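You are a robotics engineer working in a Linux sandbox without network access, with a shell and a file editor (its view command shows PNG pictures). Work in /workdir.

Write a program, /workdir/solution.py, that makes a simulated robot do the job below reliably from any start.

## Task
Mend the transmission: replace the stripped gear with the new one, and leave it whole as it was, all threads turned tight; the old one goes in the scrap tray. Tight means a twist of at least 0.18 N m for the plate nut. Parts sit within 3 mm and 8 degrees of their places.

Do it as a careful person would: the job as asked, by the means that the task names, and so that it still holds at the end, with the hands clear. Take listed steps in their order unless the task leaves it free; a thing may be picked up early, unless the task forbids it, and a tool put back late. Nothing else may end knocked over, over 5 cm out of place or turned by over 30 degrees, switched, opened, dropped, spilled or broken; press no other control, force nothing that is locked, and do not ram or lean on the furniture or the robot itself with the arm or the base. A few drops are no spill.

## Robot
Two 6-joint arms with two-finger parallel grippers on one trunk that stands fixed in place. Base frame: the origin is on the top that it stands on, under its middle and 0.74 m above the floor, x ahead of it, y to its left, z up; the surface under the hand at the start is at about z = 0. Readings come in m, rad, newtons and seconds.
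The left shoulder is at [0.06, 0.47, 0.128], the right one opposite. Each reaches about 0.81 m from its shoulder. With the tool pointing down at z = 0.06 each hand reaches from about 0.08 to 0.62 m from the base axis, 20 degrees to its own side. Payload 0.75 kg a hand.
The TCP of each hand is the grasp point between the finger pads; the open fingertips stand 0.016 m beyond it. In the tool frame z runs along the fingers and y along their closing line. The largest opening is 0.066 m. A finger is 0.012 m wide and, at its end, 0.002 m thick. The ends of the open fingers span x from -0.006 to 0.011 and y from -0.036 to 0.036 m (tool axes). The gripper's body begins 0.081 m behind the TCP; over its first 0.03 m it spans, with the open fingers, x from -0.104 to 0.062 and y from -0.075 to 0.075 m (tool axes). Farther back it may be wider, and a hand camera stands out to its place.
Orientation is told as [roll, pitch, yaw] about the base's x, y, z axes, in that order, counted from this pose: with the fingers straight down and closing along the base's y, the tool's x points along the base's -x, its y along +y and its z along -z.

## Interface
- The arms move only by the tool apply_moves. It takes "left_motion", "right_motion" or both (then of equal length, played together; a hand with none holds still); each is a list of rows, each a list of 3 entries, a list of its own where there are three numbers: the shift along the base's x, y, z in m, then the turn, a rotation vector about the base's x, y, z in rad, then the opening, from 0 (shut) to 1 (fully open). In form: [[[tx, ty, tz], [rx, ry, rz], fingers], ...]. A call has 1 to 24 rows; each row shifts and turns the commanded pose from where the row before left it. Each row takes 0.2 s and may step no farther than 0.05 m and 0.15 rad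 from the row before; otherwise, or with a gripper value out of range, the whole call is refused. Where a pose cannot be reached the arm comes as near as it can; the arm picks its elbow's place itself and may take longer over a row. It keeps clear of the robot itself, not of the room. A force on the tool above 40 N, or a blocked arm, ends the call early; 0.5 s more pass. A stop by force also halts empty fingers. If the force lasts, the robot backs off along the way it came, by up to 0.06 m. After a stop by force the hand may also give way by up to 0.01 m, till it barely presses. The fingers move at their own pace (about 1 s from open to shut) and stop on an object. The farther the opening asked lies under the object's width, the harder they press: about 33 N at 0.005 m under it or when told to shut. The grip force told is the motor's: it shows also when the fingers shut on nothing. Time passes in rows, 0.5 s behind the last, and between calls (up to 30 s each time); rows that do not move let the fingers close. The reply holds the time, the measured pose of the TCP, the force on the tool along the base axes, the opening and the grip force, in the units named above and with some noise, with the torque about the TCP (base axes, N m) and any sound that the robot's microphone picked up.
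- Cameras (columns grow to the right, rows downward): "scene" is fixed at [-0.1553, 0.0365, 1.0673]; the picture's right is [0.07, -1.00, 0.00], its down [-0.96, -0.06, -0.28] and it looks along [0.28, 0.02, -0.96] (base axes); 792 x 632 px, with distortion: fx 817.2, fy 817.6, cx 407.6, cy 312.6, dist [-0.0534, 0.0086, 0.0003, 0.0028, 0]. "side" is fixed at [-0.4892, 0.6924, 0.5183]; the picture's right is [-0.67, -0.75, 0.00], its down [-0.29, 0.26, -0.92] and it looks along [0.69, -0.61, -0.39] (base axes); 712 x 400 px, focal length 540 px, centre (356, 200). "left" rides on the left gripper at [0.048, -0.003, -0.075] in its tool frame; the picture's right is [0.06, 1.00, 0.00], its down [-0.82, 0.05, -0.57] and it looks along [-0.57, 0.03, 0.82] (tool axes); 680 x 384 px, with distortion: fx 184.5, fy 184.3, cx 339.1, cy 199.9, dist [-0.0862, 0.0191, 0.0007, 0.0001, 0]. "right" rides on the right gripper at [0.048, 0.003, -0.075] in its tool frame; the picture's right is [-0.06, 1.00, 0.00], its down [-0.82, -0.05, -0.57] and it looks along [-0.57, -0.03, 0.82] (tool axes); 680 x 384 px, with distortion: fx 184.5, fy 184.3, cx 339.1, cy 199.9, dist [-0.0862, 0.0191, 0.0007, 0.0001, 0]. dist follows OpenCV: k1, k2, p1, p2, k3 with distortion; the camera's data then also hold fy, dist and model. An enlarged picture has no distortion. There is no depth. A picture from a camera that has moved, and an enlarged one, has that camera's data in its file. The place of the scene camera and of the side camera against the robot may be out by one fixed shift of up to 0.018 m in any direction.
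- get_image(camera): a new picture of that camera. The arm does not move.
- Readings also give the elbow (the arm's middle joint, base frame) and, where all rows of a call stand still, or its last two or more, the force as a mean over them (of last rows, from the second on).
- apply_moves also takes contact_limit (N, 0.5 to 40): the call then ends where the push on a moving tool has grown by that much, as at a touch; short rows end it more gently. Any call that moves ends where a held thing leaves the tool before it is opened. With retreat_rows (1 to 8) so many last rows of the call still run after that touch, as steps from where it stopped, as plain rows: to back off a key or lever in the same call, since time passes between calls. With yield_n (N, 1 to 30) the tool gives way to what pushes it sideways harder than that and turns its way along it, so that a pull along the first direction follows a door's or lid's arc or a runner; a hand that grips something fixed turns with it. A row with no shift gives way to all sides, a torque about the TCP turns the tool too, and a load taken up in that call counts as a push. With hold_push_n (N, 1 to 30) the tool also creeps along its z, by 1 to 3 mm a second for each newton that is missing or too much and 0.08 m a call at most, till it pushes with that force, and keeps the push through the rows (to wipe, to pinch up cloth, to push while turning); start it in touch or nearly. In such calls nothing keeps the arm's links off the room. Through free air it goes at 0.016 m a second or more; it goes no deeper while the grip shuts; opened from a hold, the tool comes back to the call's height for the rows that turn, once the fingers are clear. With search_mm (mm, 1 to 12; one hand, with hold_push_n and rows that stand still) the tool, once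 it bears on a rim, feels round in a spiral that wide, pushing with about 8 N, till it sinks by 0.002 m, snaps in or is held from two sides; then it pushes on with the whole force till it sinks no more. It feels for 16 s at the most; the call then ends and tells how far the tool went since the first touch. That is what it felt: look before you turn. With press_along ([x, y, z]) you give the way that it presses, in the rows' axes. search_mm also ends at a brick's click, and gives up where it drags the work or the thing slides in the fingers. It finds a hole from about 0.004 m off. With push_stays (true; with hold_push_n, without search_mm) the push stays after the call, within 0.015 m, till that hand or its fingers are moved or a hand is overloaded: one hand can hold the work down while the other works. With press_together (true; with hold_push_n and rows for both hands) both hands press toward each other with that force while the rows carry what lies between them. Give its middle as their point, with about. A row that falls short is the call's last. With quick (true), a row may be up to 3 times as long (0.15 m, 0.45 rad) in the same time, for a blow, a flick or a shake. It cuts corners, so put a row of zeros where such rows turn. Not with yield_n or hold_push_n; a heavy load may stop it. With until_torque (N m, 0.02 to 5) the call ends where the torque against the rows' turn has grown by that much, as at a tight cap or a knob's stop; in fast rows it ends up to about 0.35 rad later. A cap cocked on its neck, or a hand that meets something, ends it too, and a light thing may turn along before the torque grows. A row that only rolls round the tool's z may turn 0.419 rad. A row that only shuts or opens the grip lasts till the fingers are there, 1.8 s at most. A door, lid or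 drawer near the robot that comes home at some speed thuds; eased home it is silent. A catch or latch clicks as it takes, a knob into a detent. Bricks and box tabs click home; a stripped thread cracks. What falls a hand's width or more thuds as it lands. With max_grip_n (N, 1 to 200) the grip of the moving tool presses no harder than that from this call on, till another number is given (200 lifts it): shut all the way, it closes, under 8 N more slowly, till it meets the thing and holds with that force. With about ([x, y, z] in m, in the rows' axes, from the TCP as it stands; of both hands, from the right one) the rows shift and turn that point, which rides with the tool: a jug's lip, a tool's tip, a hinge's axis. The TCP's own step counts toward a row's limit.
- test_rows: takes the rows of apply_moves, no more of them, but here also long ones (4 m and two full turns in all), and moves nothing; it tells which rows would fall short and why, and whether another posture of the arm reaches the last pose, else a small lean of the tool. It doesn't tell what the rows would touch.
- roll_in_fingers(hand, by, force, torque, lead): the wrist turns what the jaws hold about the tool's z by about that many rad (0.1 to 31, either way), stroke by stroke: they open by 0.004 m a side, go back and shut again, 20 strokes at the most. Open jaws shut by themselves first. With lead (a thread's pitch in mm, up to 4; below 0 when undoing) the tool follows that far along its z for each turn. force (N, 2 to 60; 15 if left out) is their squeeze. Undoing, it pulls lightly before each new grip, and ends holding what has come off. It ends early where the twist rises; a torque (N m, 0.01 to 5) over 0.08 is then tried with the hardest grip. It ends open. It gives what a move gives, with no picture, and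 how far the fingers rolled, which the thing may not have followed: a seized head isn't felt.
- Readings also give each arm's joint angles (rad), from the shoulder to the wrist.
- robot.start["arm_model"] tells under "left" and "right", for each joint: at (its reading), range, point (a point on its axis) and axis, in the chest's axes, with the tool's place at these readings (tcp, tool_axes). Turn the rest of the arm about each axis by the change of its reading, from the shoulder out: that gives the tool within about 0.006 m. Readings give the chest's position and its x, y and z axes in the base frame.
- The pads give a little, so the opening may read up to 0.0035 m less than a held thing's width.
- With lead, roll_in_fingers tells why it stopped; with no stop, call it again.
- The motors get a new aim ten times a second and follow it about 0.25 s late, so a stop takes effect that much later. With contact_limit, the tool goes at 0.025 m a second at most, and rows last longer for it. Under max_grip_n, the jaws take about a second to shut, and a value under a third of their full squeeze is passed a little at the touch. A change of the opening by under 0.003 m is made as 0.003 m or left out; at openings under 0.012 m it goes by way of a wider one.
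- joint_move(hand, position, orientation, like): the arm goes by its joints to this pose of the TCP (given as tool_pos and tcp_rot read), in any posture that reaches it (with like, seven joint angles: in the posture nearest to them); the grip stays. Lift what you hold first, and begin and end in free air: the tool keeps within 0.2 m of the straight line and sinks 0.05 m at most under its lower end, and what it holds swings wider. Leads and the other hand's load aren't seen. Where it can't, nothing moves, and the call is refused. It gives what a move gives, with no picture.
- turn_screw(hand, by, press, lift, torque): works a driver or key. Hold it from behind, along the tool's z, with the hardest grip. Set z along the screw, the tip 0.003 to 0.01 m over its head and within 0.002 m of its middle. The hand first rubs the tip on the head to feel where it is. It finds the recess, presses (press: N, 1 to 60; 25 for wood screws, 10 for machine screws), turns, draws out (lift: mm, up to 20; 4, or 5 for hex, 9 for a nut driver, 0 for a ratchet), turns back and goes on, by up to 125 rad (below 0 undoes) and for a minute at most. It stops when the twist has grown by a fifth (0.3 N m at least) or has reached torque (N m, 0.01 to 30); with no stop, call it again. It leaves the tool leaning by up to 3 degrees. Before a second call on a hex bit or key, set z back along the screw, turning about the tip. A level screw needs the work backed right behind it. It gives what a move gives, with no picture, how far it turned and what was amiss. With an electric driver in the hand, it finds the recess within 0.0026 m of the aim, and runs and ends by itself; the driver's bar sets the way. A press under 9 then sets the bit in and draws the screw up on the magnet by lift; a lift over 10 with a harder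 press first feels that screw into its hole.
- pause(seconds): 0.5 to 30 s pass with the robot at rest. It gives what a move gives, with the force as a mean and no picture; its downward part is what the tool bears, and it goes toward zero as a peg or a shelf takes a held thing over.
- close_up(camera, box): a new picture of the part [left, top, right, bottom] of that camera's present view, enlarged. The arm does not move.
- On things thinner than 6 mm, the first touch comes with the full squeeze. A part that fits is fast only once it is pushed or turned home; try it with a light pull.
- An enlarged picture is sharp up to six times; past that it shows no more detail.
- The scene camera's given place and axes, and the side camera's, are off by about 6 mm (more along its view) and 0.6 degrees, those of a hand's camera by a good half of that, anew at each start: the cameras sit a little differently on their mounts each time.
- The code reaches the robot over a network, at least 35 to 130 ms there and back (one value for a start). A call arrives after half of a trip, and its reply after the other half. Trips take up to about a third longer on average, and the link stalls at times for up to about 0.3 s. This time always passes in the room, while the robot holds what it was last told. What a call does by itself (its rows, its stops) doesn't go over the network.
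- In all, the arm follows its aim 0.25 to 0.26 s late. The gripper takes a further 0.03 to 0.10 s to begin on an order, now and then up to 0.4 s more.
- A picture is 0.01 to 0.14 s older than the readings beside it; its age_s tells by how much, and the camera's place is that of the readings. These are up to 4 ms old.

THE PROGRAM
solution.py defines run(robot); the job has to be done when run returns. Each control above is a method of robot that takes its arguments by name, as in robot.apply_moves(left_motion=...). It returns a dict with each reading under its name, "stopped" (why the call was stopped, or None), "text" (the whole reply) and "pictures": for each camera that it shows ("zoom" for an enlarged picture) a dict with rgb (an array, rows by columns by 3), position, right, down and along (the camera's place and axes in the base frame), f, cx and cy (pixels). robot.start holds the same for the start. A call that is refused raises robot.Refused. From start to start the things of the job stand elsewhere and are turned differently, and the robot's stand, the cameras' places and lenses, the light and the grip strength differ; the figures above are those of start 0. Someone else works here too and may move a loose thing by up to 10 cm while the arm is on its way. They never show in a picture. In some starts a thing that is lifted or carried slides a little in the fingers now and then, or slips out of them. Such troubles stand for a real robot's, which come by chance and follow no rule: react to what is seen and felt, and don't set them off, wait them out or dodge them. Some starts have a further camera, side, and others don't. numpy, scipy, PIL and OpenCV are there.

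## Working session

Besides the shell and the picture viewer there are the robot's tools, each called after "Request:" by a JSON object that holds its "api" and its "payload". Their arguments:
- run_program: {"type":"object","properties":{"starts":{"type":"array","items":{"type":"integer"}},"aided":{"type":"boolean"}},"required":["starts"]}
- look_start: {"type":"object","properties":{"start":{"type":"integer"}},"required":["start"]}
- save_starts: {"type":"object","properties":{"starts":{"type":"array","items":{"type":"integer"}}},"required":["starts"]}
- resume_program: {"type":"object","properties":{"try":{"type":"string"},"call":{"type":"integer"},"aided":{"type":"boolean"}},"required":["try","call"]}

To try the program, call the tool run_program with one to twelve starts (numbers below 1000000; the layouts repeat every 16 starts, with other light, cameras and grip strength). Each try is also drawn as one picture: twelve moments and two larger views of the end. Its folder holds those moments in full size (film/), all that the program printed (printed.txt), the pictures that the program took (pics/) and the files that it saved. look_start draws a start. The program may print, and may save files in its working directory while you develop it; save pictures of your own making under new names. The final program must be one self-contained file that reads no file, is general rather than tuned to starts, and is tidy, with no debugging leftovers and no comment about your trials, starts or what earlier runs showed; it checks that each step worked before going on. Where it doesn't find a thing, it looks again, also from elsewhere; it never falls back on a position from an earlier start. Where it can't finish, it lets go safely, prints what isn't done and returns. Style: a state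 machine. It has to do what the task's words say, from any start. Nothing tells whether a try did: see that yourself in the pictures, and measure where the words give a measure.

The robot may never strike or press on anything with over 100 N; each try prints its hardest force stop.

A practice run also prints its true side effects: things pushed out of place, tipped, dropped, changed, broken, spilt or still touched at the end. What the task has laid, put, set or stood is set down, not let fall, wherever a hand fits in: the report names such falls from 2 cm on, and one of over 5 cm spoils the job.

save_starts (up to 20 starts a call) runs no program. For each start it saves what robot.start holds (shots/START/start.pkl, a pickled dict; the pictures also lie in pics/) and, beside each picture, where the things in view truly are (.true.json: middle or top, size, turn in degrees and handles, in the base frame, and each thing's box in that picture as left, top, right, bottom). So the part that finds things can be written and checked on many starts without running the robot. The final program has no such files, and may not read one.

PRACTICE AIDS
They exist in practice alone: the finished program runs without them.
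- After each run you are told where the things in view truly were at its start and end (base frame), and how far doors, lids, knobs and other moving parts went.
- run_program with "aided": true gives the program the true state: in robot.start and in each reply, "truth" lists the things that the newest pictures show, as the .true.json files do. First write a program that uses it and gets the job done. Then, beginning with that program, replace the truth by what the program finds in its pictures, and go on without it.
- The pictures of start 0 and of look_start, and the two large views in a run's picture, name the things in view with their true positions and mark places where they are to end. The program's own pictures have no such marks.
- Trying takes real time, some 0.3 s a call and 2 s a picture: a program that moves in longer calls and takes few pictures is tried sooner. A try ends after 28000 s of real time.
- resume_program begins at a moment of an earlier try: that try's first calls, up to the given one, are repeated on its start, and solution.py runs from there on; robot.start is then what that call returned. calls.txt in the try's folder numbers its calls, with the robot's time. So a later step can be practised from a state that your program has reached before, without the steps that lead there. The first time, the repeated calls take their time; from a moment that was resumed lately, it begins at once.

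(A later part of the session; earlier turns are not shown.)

View /tmp/s.png

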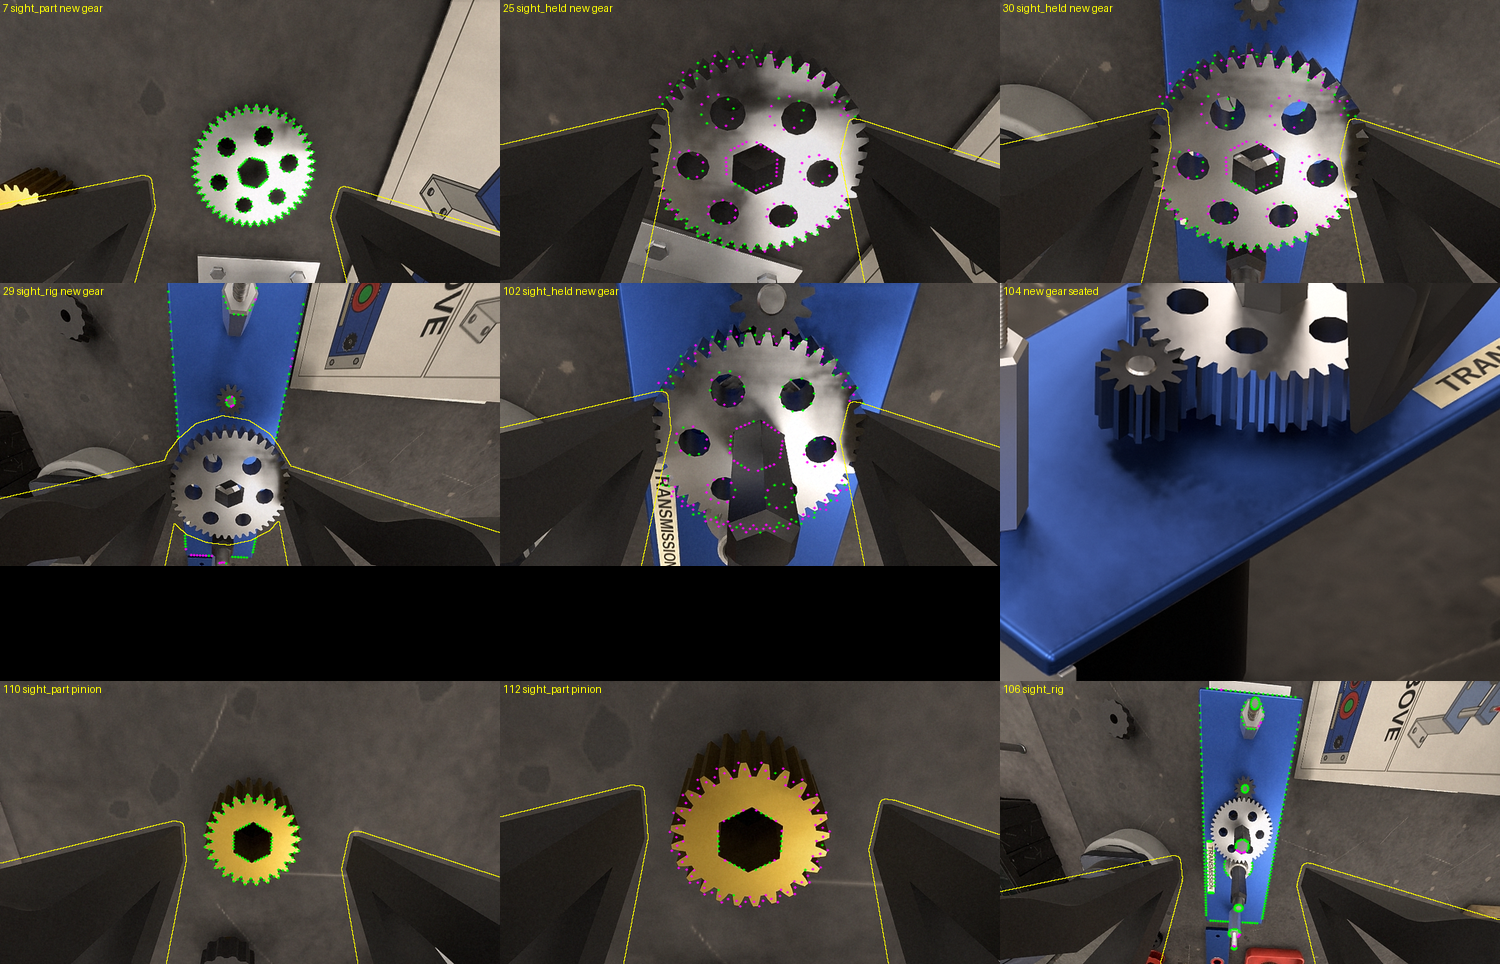

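View /workdir/runs/011_start1/film.png

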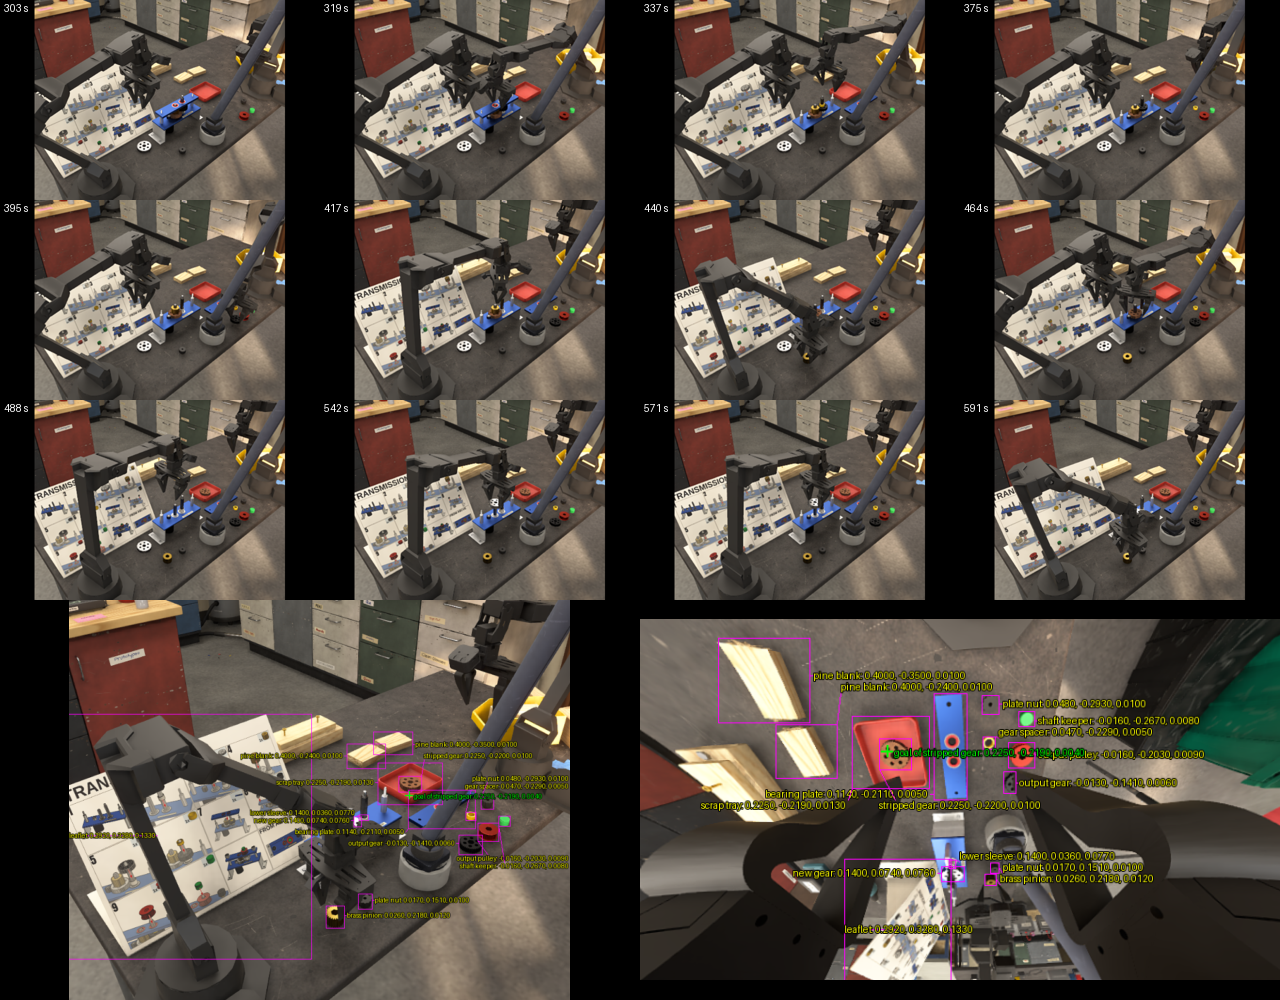

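```bash
cd /workdir; ls . src runs; wc -l src/*.py; cat src/a_vision.py
```

```text
.:
pics
runs
shots
solution.py
src
start0

runs:
002_start11
002_start4
003_start5
004_start0
004_start9
005_start1
006_start1
006_start2
007_start1
007_start2
008_start1
008_start2
009_start1
010_start1
011_start1

src:
a_vision.py
b_arm.py
c_models.py
d_hand.py
dev.py
exp2.py
exp3.py
exp4.py
exp5.py
exp6.py
exp_base.py
fit1.py
fit2.py
fit3.py
fit4.py
fit5.py
fit6.py
fit7.py
kin0.py
kin1.py
kin2.py
look.py
off.py
off2.py
plot.py
run5a.py
run5b.py
run6a.py
sheet.py
show.py
vis0.py
   327 src/a_vision.py
   192 src/b_arm.py
   172 src/c_models.py
   121 src/d_hand.py
    50 src/dev.py
   104 src/exp2.py
    50 src/exp3.py
    70 src/exp4.py
    89 src/exp5.py
    47 src/exp6.py
    36 src/exp_base.py
    25 src/fit1.py
    58 src/fit2.py
    52 src/fit3.py
    70 src/fit4.py
    50 src/fit5.py
    41 src/fit6.py
    20 src/fit7.py
    33 src/kin0.py
    35 src/kin1.py
    16 src/kin2.py
    14 src/look.py
    89 src/off.py
     4 src/off2.py
    23 src/plot.py
    11 src/run5a.py
    17 src/run5b.py
    25 src/run6a.py
    17 src/sheet.py
    20 src/show.py
    89 src/vis0.py
  1967 total
from dataclasses import dataclass

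import cv2
import numpy as np
from scipy.spatial.transform import Rotation

MM, DEG = 1e-3, np.pi / 180
EX, EY, EZ = np.eye(3)


# --------------------------------------------------------------------------- poses

def frame(p=(0, 0, 0), R=np.eye(3)):
    T = np.eye(4)
    T[:3, :3], T[:3, 3] = R, p
    return T


def rot(w):
    return Rotation.from_rotvec(w).as_matrix()


def rotvec(R):
    return Rotation.from_matrix(R[:3, :3]).as_rotvec()


def upright(p, yaw=0.0):
    return frame(p, rot(yaw * EZ))


def yaw_of(T):
    return np.arctan2(T[1, 0], T[0, 0])


def inv(T):
    return frame(-T[:3, :3].T @ T[:3, 3], T[:3, :3].T)


def apply(T, points):
    return np.asarray(points, float) @ T[:3, :3].T + T[:3, 3]


def nudge(T, x):
    """T turned by x[:3] and shifted by x[3:] in its own axes."""
    return T @ frame(x[3:], rot(x[:3]))


def between(A, B):
    """The nudge that takes A to B."""
    D = inv(A) @ B
    return np.r_[rotvec(D), D[:3, 3]]


def shifted(T, d):
    return frame(T[:3, 3] + d, T[:3, :3])


def adjoint(T):
    """Maps a small nudge of the frame T into the axes and origin that T is given in."""
    R = T[:3, :3]
    return np.block([[R, np.zeros((3, 3))], [np.cross(T[:3, 3], R.T).T, R]])


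def wrap(a, period=2 * np.pi):
    return (a + period / 2) % period - period / 2


def spread(turn, shift):
    """A pose covariance from standard deviations in degrees and millimetres."""
    return np.diag(np.r_[np.ones(3) * turn * DEG, np.ones(3) * shift * MM] ** 2)


# --------------------------------------------------------------------------- pictures

BLUE, RED, GREEN, YELLOW, LIGHT, DARK, ANY = range(7)


def channels(rgb):
    """How blue, red, green, yellow, light and dark each pixel is."""
    r, g, b = np.moveaxis(np.maximum(rgb, 0), -1, 0)
    total = r + g + b + 30
    light = np.log(total) / 3
    return np.stack([1.5 * (b - r) / total, 1.5 * (r - np.maximum(g, b)) / total,
                     3 * (g - np.maximum(r, b)) / total, 2.5 * (np.minimum(r, g) - b) / total,
                     light, -light], -1)


class View:
    """A picture with its camera. Points are given in the camera's axes."""

    def __init__(self, picture):
        self.rgb = picture["rgb"].astype(np.float32)
        self.size = np.array(self.rgb.shape[1::-1])
        u, _, vt = np.linalg.svd(np.array([picture[k] for k in ("right", "down", "along")]).T)
        self.told = frame(picture["position"], u @ vt)
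        self.pose = self.told
        self.f = np.array([picture["f"], picture.get("fy", picture["f"])])
        self.centre = np.array([picture["cx"], picture["cy"]]) - 0.5
        self.dist = picture.get("dist")
        self.covered = np.zeros(self.rgb.shape[:2], np.uint8)

    def project(self, Q):
        xy = Q[..., :2] / np.maximum(Q[..., 2:], 1e-3)
        if self.dist is not None:
            k1, k2, p1, p2, k3 = self.dist
            x, y = xy[..., 0], xy[..., 1]
            r2 = x * x + y * y
            bent = np.minimum(r2, 9.0)
            xy = xy * (1 + bent * (k1 + bent * (k2 + bent * k3)))[..., None] + np.stack(
                [2 * p1 * x * y + p2 * (r2 + 2 * x * x), p1 * (r2 + 2 * y * y) + 2 * p2 * x * y], -1)
        return xy * self.f + self.centre

    def pixel(self, points):
        return self.project(apply(inv(self.pose), points))

    def sample(self, uv, image=None, how=cv2.INTER_CUBIC):
        uv = uv.astype(np.float32)
        return cv2.remap(self.rgb if image is None else image, uv[..., 0], uv[..., 1], how,
                         borderMode=cv2.BORDER_REPLICATE)

    def shows(self, uv, margin=3):
        inside = ((uv > margin) & (uv < self.size - 1 - margin)).all(-1)
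        u, v = np.moveaxis(uv.clip(0, self.size - 1).round().astype(int), -1, 0)
        return inside & (self.covered[v, u] == 0)

    def on_level(self, centre, n, step):
        """The picture laid flat round a point, n pixels to each side, and where it shows anything."""
        s = np.arange(-n, n + 1) * step
        Q = apply(inv(self.pose), centre + np.stack(np.broadcast_arrays(s, s[:, None], 0), -1))
        uv = self.project(Q)
        fine = self.f[0] * step / np.linalg.norm(Q[n, n])
        smooth = cv2.GaussianBlur(self.rgb, (0, 0), max(0.5 * fine, 0.3))
        return self.sample(uv, smooth, cv2.INTER_LINEAR), self.shows(uv) & (Q[..., 2] > 0.02)

    def box_round(self, points, grow=0):
        """The part of the picture that holds these points; None if they lie outside."""
        uv = self.pixel(points)
        low, high = np.maximum(uv.min(0) - grow, 0), np.minimum(uv.max(0) + grow, self.size)
        return [int(x) for x in (*low, *high)] if (high - low).min() > 12 else None

    def cover(self, Q, grow=3):
        """Marks the hull of these points as hidden."""
        hull = cv2.convexHull(self.project(Q[Q[:, 2] > 0.005]).clip(-2e4, 2e4).astype(np.int32))
        cv2.fillConvexPoly(self.covered, hull, 1)
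        cv2.polylines(self.covered, [hull], True, 1, 2 * grow + 1)


# --------------------------------------------------------------------------- edge models
# An edge model has a row for each point on an edge: the point, the edge's direction, a
# direction toward the edge's inner side, and the channel that is higher on that side.

def line(a, b, inward, channel, n):
    a, b = np.array(a, float), np.array(b, float)
    t = (np.arange(n)[:, None] + 0.5) / n
    return np.c_[a + t * (b - a), np.tile(np.r_[(b - a) / np.linalg.norm(b - a), inward, channel], (n, 1))]


def circle(centre, r, channel, n=32, side=1, arc=(0, 2 * np.pi)):
    a = arc[0] + (np.arange(n) + 0.5) / n * (arc[1] - arc[0])
    out = np.c_[np.cos(a), np.sin(a), 0 * a]
    return np.c_[centre + r * out, np.cross(EZ, out), -side * out, np.full(n, channel)]


def polygon(corners, channel, n, side=1):
    """The outline of a level polygon whose corners run anticlockwise."""
    sides = np.roll(corners, -1, 0) - corners
    t = 0.12 + 0.76 * (np.arange(n)[:, None] + 0.5) / n
    points = (corners[:, None] + t * sides[:, None]).reshape(-1, 3)
    along = np.repeat(sides / np.linalg.norm(sides, axis=1, keepdims=True), n, 0)
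    return np.c_[points, along, side * np.cross(EZ, along), np.full(len(points), channel)]


def ring(centre, r, n, phase=0.0):
    a = phase + np.arange(n) * 2 * np.pi / n
    return centre + np.c_[r * np.cos(a), r * np.sin(a), 0 * a]


def moved(T, edges):
    R = T[:3, :3].T
    return np.c_[apply(T, edges[:, :3]), edges[:, 3:6] @ R, edges[:, 6:9] @ R, edges[:, 9]]


def unhidden(edges, eye, posts=(), boxes=()):
    """The edges not hidden by upright cylinders (x, y, r, foot, top) or boxes (low, high)."""
    P = edges[:, :3]
    d = eye - P + 1e-9
    hidden = np.zeros(len(P), bool)
    for x, y, r, foot, top in posts:
        t0, t1 = ((foot - P[:, 2]) / d[:, 2]).clip(0.002), (top - P[:, 2]) / d[:, 2]
        q = P[:, :2] - [x, y]
        t = (-(q * d[:, :2]).sum(1) / (d[:, :2] ** 2).sum(1)).clip(t0, np.maximum(t0, t1))
        hidden |= (t1 > t0) & (np.linalg.norm(q + t[:, None] * d[:, :2], axis=1) < r)
    for low, high in boxes:
        a, b = (low - P) / d, (high - P) / d
        hidden |= np.maximum(np.minimum(a, b).max(1), 0.003) < np.maximum(a, b).min(1)
    return edges[~hidden]


def in_picture(view, pose, edges):
    """Pixels of the edge points, with their directions and outward normals in the picture."""
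    Q = moved(pose, edges)
    uv = view.project(Q[:, :3])
    along = view.project(Q[:, :3] + 1e-4 * Q[:, 3:6]) - uv
    along /= np.linalg.norm(along, axis=1, keepdims=True) + 1e-12
    normal = np.c_[-along[:, 1], along[:, 0]]
    inward = view.project(Q[:, :3] + 1e-4 * Q[:, 6:9]) - uv
    return uv, along, -normal * np.sign((normal * inward).sum(1) + 1e-12)[:, None]


def find_edges(view, uv, along, normal, channel, reach):
    """For each point, how far along its normal the picture shows that kind of edge (or NaN)."""
    s = np.arange(-np.ceil(reach) - 2, np.ceil(reach) + 2.01, 0.5)
    across = uv[:, None] + s[None, :, None] * normal[:, None]
    profile = sum(view.sample(across + k * along[:, None]) for k in (-1, 0, 1)) / 3
    slope = np.linalg.norm(profile[:, 2:] - profile[:, :-2], axis=2)[:, 2:-2]
    level = channels(profile)
    step = level[:, :-6] - level[:, 6:]
    step = np.concatenate([step, np.abs(step).max(-1, keepdims=True)], -1)
    step = np.take_along_axis(step, channel[:, None, None], 2)[..., 0]
    s = s[3:-3]
    peak = np.zeros(slope.shape, bool)
    peak[:, 1:-1] = (slope[:, 1:-1] >= slope[:, :-2]) & (slope[:, 1:-1] > slope[:, 2:])
    score = np.where(peak & (step > 0.02), np.sqrt(step.clip(0, 0.25) * slope), 0)
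    score = score * np.exp(-0.5 * (s / reach) ** 2)
    i, k = np.arange(len(uv)), score.argmax(1).clip(1, len(s) - 2)
    a, b, c = slope[i, k - 1], slope[i, k], slope[i, k + 1]
    return np.where(score[i, k] > 0, s[k] + 0.25 * (a - c) / np.minimum(a - 2 * b + c, -1e-6), np.nan)


class Fit:
    """A model's pose in a camera's axes, refined on the picture's edges from a first guess.

    model(eye) gives the edges that show from the point eye. The prior is a pose and its
    covariance. Afterwards share tells what part of the edges was found where it should be,
    and info how well the picture alone fixes the pose.
    """

    def __init__(self, view, model, prior, cov, guess=None, reaches=(6, 4, 3, 2, 2), noise=1.0):
        self.view, self.pose = view, prior if guess is None else guess
        self.share, self.count, self.info = 0.0, 0, np.zeros((6, 6))
        stiffness = np.linalg.inv(cov)
        for reach in reaches:
            edges = model(inv(self.pose)[:3, 3])
            uv, along, normal = in_picture(view, self.pose, edges)
            seen = view.shows(uv)
            self.edges = edges = edges[seen]
            if len(edges) < 8:
                self.share, self.count = 0.0, 0
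                break
            offset = find_edges(view, uv[seen], along[seen], normal[seen], edges[:, 9].astype(int), reach)
            ok = ~np.isnan(offset)
            P, n = edges[ok, :3], normal[seen][ok]
            target = uv[seen][ok] + offset[ok, None] * n
            for _ in range(3):
                Q = apply(self.pose, P)
                miss = ((view.project(Q) - target) * n).sum(1)
                g = np.c_[n * view.f, -(n * view.f * Q[:, :2]).sum(1) / Q[:, 2]] / Q[:, 2:] @ self.pose[:3, :3]
                J = np.c_[np.cross(P, g), g]
                weight = (1 + (miss / (0.35 * reach)) ** 2) ** -2 / noise ** 2
                self.info = J.T @ (weight[:, None] * J)
                pull = J.T @ (weight * miss) + stiffness @ between(prior, self.pose)
                self.pose = nudge(self.pose, -np.linalg.solve(self.info + stiffness, pull))
            self.good = np.zeros(len(edges), bool)
            self.good[ok] = np.abs(miss) < 0.35 * reaches[-1]
            self.count = int(self.good.sum())
            self.share = self.count / len(edges)
        off = between(prior, self.pose)
        self.strain = off @ stiffness @ off
        self.cov = np.linalg.inv(self.info + stiffness)


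def rough_pose(view, model, prior, cov, rng):
    """A pose drawn from a wide prior and narrowed down until the model's contrasts show."""
    maps = channels(cv2.GaussianBlur(view.rgb, (0, 0), 1.0))
    mean, shape = np.zeros(6), cov
    for _ in range(12):
        pose = nudge(prior, mean)
        edges = model(inv(pose)[:3, 3])
        edges = edges[edges[:, 9] != ANY]
        edges = edges[::max(1, len(edges) // 160)]
        normal, channel = in_picture(view, pose, edges)[2], edges[:, 9].astype(int)
        x = rng.multivariate_normal(mean, shape, 400, method="cholesky")
        points = np.einsum("kij,nj->kni", rot(x[:, :3]), edges[:, :3]) + x[:, None, 3:]
        uv = view.project(apply(prior, points))
        gap = np.clip(0.6 * np.median(((uv - uv.mean(0)) * normal).sum(-1).std(0)), 1.5, 12)
        inner, outer = (maps[p[..., 1], p[..., 0], channel] for p in (
            (uv + k * gap * normal).clip(0, view.size - 1).round().astype(int) for k in (-1, 1)))
        score = ((inner - outer).clip(-0.05, 0.25) * view.shows(uv)).sum(1)
        best = x[np.argsort(-score)[:30]]
        mean, shape = best.mean(0), 0.75 * np.cov(best.T) + 0.25 * shape
    return nudge(prior, mean)


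def search_fit(view, model, prior, cov, enough, tries=6, **options):
    """The best of several fits: from the prior itself, then from rough searches round it."""
    rng = np.random.default_rng(0)
    best = Fit(view, model, prior, cov, **options)
    for _ in range(tries):
        if best.share >= enough:
            break
        fit = Fit(view, model, prior, cov, rough_pose(view, model, prior, cov, rng), **options)
        if fit.count - fit.strain > best.count - best.strain:
            best = fit
    return best


def sweep(view, edges, centre, half, step, turns, count):
    """The likeliest poses of a flat edge model within half of a centre on its level, best first."""
    level = edges[:, 2].mean() * EZ
    pad, n = int(np.hypot(*edges[:, :2].T).max() / step) + 2, int(half / step)
    rgb, shown = view.on_level(centre + level, n + pad, step)
    down, across = np.gradient(channels(cv2.GaussianBlur(rgb, (0, 0), 1.0)), axis=(0, 1))
    slope = (across + 1j * down).astype(np.complex64) * shown[..., None]
    slope /= np.abs(slope) + 0.012
    fields = [*np.moveaxis(slope, -1, 0).copy(), 0.75 * slope[..., LIGHT] ** 2 + 0.25 * slope[..., BLUE] ** 2]
    scores = np.zeros((len(turns), 2 * n + 1, 2 * n + 1), np.float32)
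    for score, turn in zip(scores, turns):
        for row in moved(upright([0, 0, 0], turn), edges):
            (u, v), channel = (row[:2] / step).round().astype(int) + pad, int(row[9])
            facing = complex(row[6], -row[7]) ** (2 if channel == ANY else 1)
            score += (fields[channel][v:v + 2 * n + 1, u:u + 2 * n + 1] * facing).real
    best, poses = scores.max(0), []
    for _ in range(count):
        v, u = np.unravel_index(best.argmax(), best.shape)
        poses.append(upright(centre + step * np.array([u - n, v - n, 0]), turns[scores[:, v, u].argmax()]))
        cv2.circle(best, (int(u), int(v)), max(pad // 3, 2), -1e9, -1)
    return poses
```

```bash
cd /workdir; cat src/b_arm.py src/c_models.py
```

```text
# --------------------------------------------------------------------------- arms

TOOL_DOWN = np.diag([-1.0, 1, -1])
JOINTS = [0, 1, 3, 4, 5, 6]
FULL_OPENING = 0.066
SLACK = np.array([0.12, 0.7, 0.5, 0.18, 0.22, 0.16]) * DEG  # lead that overcomes each joint's friction
STIFFNESS = np.array([480.0, 480, 480, 80, 80, 80])         # N m per rad of lead


class Trouble(Exception):
    """A step did not go as it should."""


def tool(p, yaw):
    return frame(p, rot(yaw * EZ) @ TOOL_DOWN)


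def heading(T):
    return yaw_of(T[:3, :3] @ TOOL_DOWN)


class Arm:
    """One arm, steered joint by joint so that its friction can be led.

    Its poses are true ones: the readings corrected by joint offsets and a shift of the
    base, which a Kalman filter learns from the hand camera's pictures.
    """

    def __init__(self, robot, side):
        self.robot, self.side, self.reply = robot, side, robot.start
        model, chest = robot.start["arm_model"][side], np.array(robot.start["chest position"])
        self.zero, self.limits, self.points, axes = (
            np.array(model[key])[JOINTS] for key in ("at", "range", "point", "axis"))
        self.points = self.points + chest
        self.axes = axes / np.linalg.norm(axes, axis=1, keepdims=True)
        self.home = frame(model["tcp"] + chest, Rotation.from_matrix(np.transpose(model["tool_axes"])).as_matrix())
        self.offsets, self.base = np.zeros(6), np.eye(4)
        self.cov = np.diag(np.r_[np.full(6, 2.0 * DEG), 1.5 * DEG, 8 * MM, 8 * MM, 1.5 * MM] ** 2)
        self.sag, self.slack = np.array([0, -0.7, -0.5, 0, 0, 0]) * DEG, SLACK.copy()
        self.opening, self.q = FULL_OPENING, self.zero
        self.take_reply(robot.start)
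        self.command = self.reading()

    def __getitem__(self, name):
        return self.reply[f"{self.side}_{name}"]

    def reading(self):
        return frame(self["tool_pos"], Rotation.from_euler("xyz", self["tcp_rot"]).as_matrix() @ TOOL_DOWN)

    def take_reply(self, reply):
        self.reply, before = reply, self.q
        q = np.array(self["joint angles"])[JOINTS]
        T, J = self.chain(q)
        J = J[3:]
        self.q = q + J.T @ np.linalg.solve(J @ J.T + 0.09 * np.eye(3), between(T, self.reading())[3:])
        self.cov[:6, :6] += np.diag((0.012 * np.abs(self.q - before).clip(0, 0.5) + 0.01 * DEG) ** 2)

    # ----- kinematics

    def chain(self, q):
        """The tool's pose at these joint angles, and the Jacobian in the tool's axes."""
        G, axes, points = np.eye(4), [], []
        for axis, point, R in zip(self.axes, self.points, rot(self.axes * (q - self.zero)[:, None])):
            axes.append(G[:3, :3] @ axis)
            points.append(apply(G, point))
            G = G @ frame(point - R @ point, R)
        T = G @ self.home
        return T, np.c_[axes @ T[:3, :3], np.cross(axes, T[:3, 3] - points) @ T[:3, :3]].T

    def pose_at(self, q):
        return self.base @ self.chain(q + self.offsets)[0]

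    @property
    def pose(self):
        return self.pose_at(self.q)

    def solve(self, T, q=None):
        """The joint angles for a true pose, nearest to q or else with the elbow up; None if out of reach."""
        goal, fresh = inv(self.base) @ T, q is None
        if fresh:
            ahead, aim = self.home[:2, 3] - self.points[0, :2], goal[:2, 3] - self.points[0, :2]
            swing = wrap(np.arctan2(*aim[::-1]) - np.arctan2(*ahead[::-1])) * self.axes[0, 2]
            q = np.array([self.zero[0] + swing, 0.3, 1.6, 0, 1.25, 0]) - self.offsets
            q[5] += wrap(heading(goal) - heading(self.chain(q + self.offsets)[0])) * np.sign(self.axes[5, 2])
        for _ in range(25):
            now, J = self.chain(q + self.offsets)
            miss = between(now, goal)
            if np.abs(miss).max() < 1e-6:
                if fresh:
                    q[5] = wrap(q[5])
                room = np.minimum(q - self.limits[:, 0], self.limits[:, 1] - q)
                return q if room.min() > 0.04 and room[2] > 0.12 else None
            step = np.linalg.solve(J.T @ J + 1e-7 * np.eye(6), J.T @ miss)
            q = q + step * min(1, 0.3 / np.abs(step).max())
        return None

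    # ----- calibration

    def sensitivity(self):
        """How the tool's true pose changes with the filter's state."""
        T, J = self.chain(self.q + self.offsets)
        return np.c_[J, adjoint(inv(T))[:, 2:]]

    def learn(self, H, spread_before, change, spread_after):
        """Takes in a measurement that moved a quantity H @ state and narrowed its spread."""
        gain = self.cov @ H.T @ np.linalg.inv(spread_before)
        x = gain @ change
        self.offsets, self.base = self.offsets + x[:6], nudge(self.base, np.r_[0, 0, x[6:]])
        self.cov = self.cov - gain @ (spread_before - spread_after) @ gain.T

    # ----- motion

    def play(self, joint_rows, openings=None, **options):
        """Sends these joint aims as rows; tells whether they all ran."""
        rows = []
        for q, self.opening in zip(joint_rows, openings or [self.opening] * len(joint_rows)):
            T = self.chain(q)[0]
            rows.append([(T[:3, 3] - self.command[:3, 3]).tolist(),
                         rotvec(T[:3, :3] @ self.command[:3, :3].T).tolist(), float(self.opening / FULL_OPENING)])
            self.command = T
        quick = any(np.linalg.norm(shift) > 0.049 or np.linalg.norm(turn) > 0.147 for shift, turn, _ in rows)
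        if quick:
            options["quick"] = True
        while rows:
            self.take_reply(self.robot.apply_moves(**{f"{self.side}_motion": rows[:24]}, **options))
            rows = rows[24:]
            if self.reply["stopped"] or any(word in self.reply["text"] for word in ("short", "out of reach")):
                self.command = self.chain(self.q + self.sag)[0]
                return False
        return True

    def path(self, goal, pace):
        """Joint angles along the straight way to a pose, at most pace metres apart."""
        end = self.solve(goal)
        if end is None:
            raise Trouble(f"the {self.side} arm cannot reach {goal[:3, 3].round(3)}")
        start, roll = self.pose, np.r_[np.zeros(5), end[5] - self.q[5]]
        x = between(start, self.pose_at(end - roll))
        n = int(max(np.linalg.norm(x[3:]) / pace, np.linalg.norm(x[:3]) / 0.1, abs(roll[5]) / 0.3)) + 1
        q, way = self.q, [self.q]
        for t in np.arange(1, n + 1) / n:
            q = self.solve(nudge(start, t * x), q)
            if q is None:
                q = self.q + t * (end - roll - self.q)
            way.append(q + t * roll)
        return np.array(way)

    def move(self, goal, pace=0.035, free=True, push=0.0):
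        """Goes straight to a pose. In free air the joints' lead is learnt; push adds a downward force."""
        way = self.path(goal, pace)
        T, J = self.chain(way[-1] + self.offsets)
        lever = np.maximum(np.linalg.norm(J[3:], axis=0), 0.05)
        travel = np.ptp(way, axis=0) * lever
        far = travel.max() > 0.03
        moving = travel > np.array([0.9, 0.9, 0.9, 0, 0, 0.3]) * MM
        if not far:
            # Stiff joints with little to do stay as they are; the wrist makes up for them.
            weighted = J / np.array([DEG, DEG, DEG, 0.3 * MM, 0.3 * MM, MM])[:, None]
            change = np.where(moving, 0, way[0] - way[-1])
            change[moving] = -np.linalg.lstsq(weighted[:, moving], weighted @ change, rcond=None)[0]
            way = way + np.linspace(0, 1, len(way))[:, None] * change
            moving &= np.abs(way[-1] - way[0]) * lever > 0.15 * MM
        direction = np.sign(np.diff(way, axis=0)) * moving
        load = J[3:].T @ T[2, :3] * -push / STIFFNESS
        ramp = np.linspace(0, 1, len(way))[1:, None]
        done = self.play(way[1:] + self.sag + self.slack * direction + ramp * load)
        if free and done:
            short = ((way[-1] - self.q) * moving).clip(-0.02, 0.02)
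            self.sag = self.sag + (0.8 if far else 0.5) * short
            if not far:
                self.slack = (self.slack + 0.25 * short * direction[-1]).clip(0.5 * SLACK, 1.8 * SLACK)
        return done

    def miss(self, goal):
        """How far the tool is from a pose: sideways, in height and in angle."""
        T = self.pose
        d = T[:3, 3] - goal[:3, 3]
        return np.hypot(*d[:2]), abs(d[2]), np.linalg.norm(between(goal, T)[:3])

    def settle(self, goal, sideways=0.7 * MM, height=1.5 * MM, angle=0.8 * DEG, tries=8):
        for _ in range(tries):
            if np.all(np.less(self.miss(goal), (sideways, height, angle))):
                return True
            self.move(goal)
        return False

    def set_fingers(self, opening, **options):
        """Lets the joints rest, then opens or shuts the fingers."""
        rest = self.q + self.sag
        self.play([rest] * 4, [self.opening] * 2 + [np.clip(opening, 0, FULL_OPENING)] * 2, **options)


# --------------------------------------------------------------------------- the transmission
# Its frame has the origin on the table under its middle and y along its length. A part's frame
# has the origin in the middle of its foot and x toward a corner of its bore.

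MID_SHAFT, OUT_SHAFT, MOTOR, STUD = 0.0137, -0.0244, 0.048, 0.0859
MID_TOP, OUT_TOP, STUD_TOP, PLATE_TOP = 0.1198, 0.1455, 0.1279, 0.1165
MODULE = 0.00127


def cog(z, teeth, tip, root, channel, phase=0.0, widths=(0.00066, 0.00138), side=1):
    tooth = np.array([[root, -widths[1], z], [tip, -widths[0], z], [tip, widths[0], z], [root, widths[1], z]])
    turns = rot((phase + np.arange(teeth)[:, None] * 2 * np.pi / teeth) * EZ)
    return polygon(np.einsum("kij,nj->kni", turns, tooth).reshape(-1, 3), channel, 1, side)


def spur(z, teeth, channel, phase=0.0):
    tip = MODULE * (teeth + 2) / 2
    return cog(z, teeth, tip, tip - 0.00275, channel, phase)


def bore(z, channel):
    return polygon(ring(z * EZ, 0.00756, 6), channel, 5)


def holes(z, pitch, channel):
    return np.vstack([circle(c, 0.004, channel, 10) for c in ring(z * EZ, pitch, 6, 30 * DEG)])


def oblong(x0, x1, y0, y1, z):
    return np.array([[x0, y0, z], [x1, y0, z], [x1, y1, z], [x0, y1, z]])


def drum(r, foot, top, rim, channel):
    """A chamfered cylinder: its outline, and the near half of the rim of its top face."""
    def edges(eye):
        toward, half = np.arctan2(eye[1], eye[0]), np.arccos(min(1, r / np.hypot(*eye[:2])))
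        return np.vstack([circle(top * EZ, r, channel, 28, arc=(toward + half, toward + 2 * np.pi - half)),
                          circle(foot * EZ, r, channel, 24, arc=(toward - 0.9 * half, toward + 0.9 * half)),
                          circle(rim[1] * EZ, rim[0], LIGHT, 16, arc=(toward - half, toward + half))])
    return edges


def fixed(*edges):
    edges = np.vstack(edges)
    return lambda eye: edges


KNOB, KNOB_FOOT = (cog(z, 12, 0.013, 0.0114, channel, 0, (0.00094, 0.0023))
                   for z, channel in ((0.0201, ANY), (0.0063, DARK)))
NUT_HOLE = circle(0.0201 * EZ, 0.00326, DARK, 20)
BEARINGS = np.vstack([circle([0, y, 0.0095], r, channel, 28, side) for y in (MID_SHAFT, OUT_SHAFT)
                      for r, channel, side in ((0.0141, BLUE, -1), (0.0119, RED, 1))])
PLATE = np.vstack([BEARINGS] + [edges for s in (-1, 1) for edges in (
    line([s * 0.0218, -0.098, 0.009], [s * 0.0218, 0.098, 0.009], -s * EX, ANY, 50),
    line([-0.02, s * 0.0999, 0.009], [0.02, s * 0.0999, 0.009], -s * EY, ANY, 20),
    circle([0, s * STUD, 0.009], 0.0033, BLUE, 16, -1))])


def nut_edges(eye):
    near = KNOB_FOOT[:, :2] @ eye[:2] > 0.009 * np.hypot(*eye[:2])
    return np.vstack([KNOB, NUT_HOLE, KNOB_FOOT[near]])


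def pulley_edges(eye):
    return np.vstack([drum(0.0213, 0.0002, 0.0173, (0.021, 0.0175), RED)(eye), bore(0.0176, DARK)])


def spacer_edges(eye):
    return np.vstack([drum(0.0105, 0.0005, 0.0097, (0.0105, 0.0098), YELLOW)(eye),
                      circle(0.0102 * EZ, 0.00815, ANY, 24)])


@dataclass(eq=False)
class Part:
    name: str
    edges: callable     # its edge model as seen from a point
    face: np.ndarray    # a flat edge model to search for it
    radius: float
    height: float
    period: float       # the least turn after which it looks the same; 0 if it is round
    width: float = 0.0  # what the fingers read on it
    tips: float = 0.0   # how high over its foot the fingertips take it
    y: float = 0.0      # where its foot sits in the transmission
    foot: float = 0.0
    clear: float = 0.0  # the top of what it slides over
    side: str = ""      # the arm that handles it
    heading: float = 0.0
    place: str = "rig"
    pose: np.ndarray = None

    def hull(self, grow=0.0):
        """Points round the part."""
        levels = (-grow, self.height + grow)
        if self.name == "plate":
            x, y = 0.022 + grow, 0.1 + grow
            return np.vstack([oblong(-x, x, a, a + y / 2, z) for z in levels for a in np.arange(-2, 2) * y / 2])
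        return np.vstack([ring(z * EZ, self.radius + grow, 16) for z in levels])

    @property
    def turns(self):
        return np.arange(0, self.period - 1e-6, 5 * DEG) if self.period else [0.0]


def gear(name, teeth, pitch, colour, **more):
    radius = MODULE * (teeth + 2) / 2
    edges = fixed(spur(0.0127, teeth, ANY), holes(0.0127, pitch, ANY), bore(0.0127, ANY))
    face = np.vstack([holes(0.0127, pitch, DARK), bore(0.0127, DARK), circle(0.0127 * EZ, radius - MODULE, colour)])
    return Part(name, edges, face, radius, 0.0127, 60 * DEG, tips=0.002, **more)


def nut(side, y):
    return Part(f"{side} nut", nut_edges, np.vstack([KNOB, NUT_HOLE, NUT_HOLE]), 0.013, 0.0201, 30 * DEG,
                0.0233, 0.008, y, PLATE_TOP, STUD_TOP, side, np.sign(-y) * 90 * DEG)


def make_parts():
    left, right = dict(side="left", heading=-90 * DEG), dict(side="right", heading=90 * DEG)
    middle, out = dict(y=MID_SHAFT, clear=MID_TOP), dict(y=OUT_SHAFT, clear=OUT_TOP)
    return {part.name: part for part in (
        nut("left", STUD), nut("right", -STUD),
        Part("keeper", drum(0.011, 0.0005, 0.0145, (0.0102, 0.0152), GREEN), circle(0.015 * EZ, 0.011, GREEN),
             0.011, 0.0152, 0, 0.0211, 0.003, foot=0.1358, **out, **right),
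        Part("pulley", pulley_edges, np.vstack([circle(0.0176 * EZ, 0.0212, RED), bore(0.0176, DARK)]),
             0.0213, 0.0176, 60 * DEG, 0.0406, 0.002, foot=0.117, **out, **right),
        Part("plate", fixed(PLATE), BEARINGS, 0.1, 0.009, 360 * DEG, 0.0435, 0.0015,
             0, 0.1075, OUT_TOP, **right),
        Part("spacer", spacer_edges, np.vstack([circle(0.01 * EZ, 0.0105, YELLOW), circle(0.01 * EZ, 0.008, DARK)]),
             0.0105, 0.0102, 0, 0.0198, 0.002, foot=0.0965, **out, **right),
        gear("output gear", 36, 0.0142, ANY, width=0.0435, foot=0.0838, **out, **right),
        Part("pinion", fixed(spur(0.0235, 24, LIGHT, 7.5 * DEG), bore(0.0235, ANY)),
             np.vstack([circle(0.0235 * EZ, 0.0152, YELLOW), bore(0.0235, DARK)]),
             0.0165, 0.0235, 60 * DEG, 0.0285, 0.009, foot=0.0828, **middle, **left),
        gear("old gear", 42, 0.0165, RED, width=0.0518, foot=0.0701, **middle, side="right", heading=-60 * DEG),
        gear("new gear", 42, 0.0165, LIGHT, width=0.0518, foot=0.0701, **middle, **left, place="table"))}


FRAME = np.vstack(
    [polygon(oblong(-0.034, -0.0259, -0.0601, 0, 0.0665), BLUE, 10, -1),
     polygon(ring([0, MID_SHAFT, MID_TOP], 0.0054, 6, 90 * DEG), ANY, 4),
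     circle([0, OUT_SHAFT, OUT_TOP], 0.003, ANY, 16), circle([0, MOTOR, 0.0825], 0.0026, LIGHT, 12)]
    + [circle([0, y, 0.0675], 0.01527, BLUE, 28, -1) for y in (MID_SHAFT, OUT_SHAFT)]
    + [edges for s in (-1, 1) for edges in (
        circle([0, s * STUD, STUD_TOP], 0.00202, ANY, 16),
        polygon(ring([0, s * STUD, 0.1068], 0.00706, 6), BLUE, 3, -1),
        line([s * 0.0369, -0.098, 0.0638], [s * 0.0369, 0.098, 0.0638], -s * EX, BLUE, 50),
        line([-0.033, s * 0.1048, 0.0638], [0.033, s * 0.1048, 0.0638], -s * EY, BLUE, 20))])
POSTS = [(0, MID_SHAFT, 0.0073, 0.067, 0.117), (0, OUT_SHAFT, 0.0073, 0.067, 0.133),
         (0, OUT_SHAFT, 0.004, 0.13, 0.1435), (0, OUT_SHAFT, 0.01, 0.067, 0.0838), (0, MOTOR, 0.009, 0.07, 0.082)]
POSTS += [(0, s * STUD, r, foot, top) for s in (-1, 1) for r, foot, top in ((0.007, 0.066, 0.1065), (0.003, 0.1, 0.1265))]


def unhidden_on_rig(edges, eye, parts):
    """The edges, in the transmission's frame, that neither its own posts nor these parts on it hide."""
    posts = [(0, p.y, p.radius + 0.0005, p.foot, p.foot + p.height) for p in parts if p.name != "plate"]
    boxes = [(np.array([-0.0225, -0.1005, p.foot]), np.array([0.0225, 0.1005, PLATE_TOP]))
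             for p in parts if p.name == "plate"]
    return unhidden(edges, eye, POSTS + posts, boxes)


def rig_model(parts):
    """The edge model of the transmission with these parts on it."""
    def edges(eye):
        shown = [unhidden_on_rig(FRAME, eye, parts)]
        for part in parts:
            if part.name in ("plate", "keeper"):
                seat = upright([0, part.y, part.foot])
                others = [other for other in parts if other is not part]
                shown.append(unhidden_on_rig(moved(seat, part.edges(eye - seat[:3, 3])), eye, others))
        return np.vstack(shown)
    return edges
```

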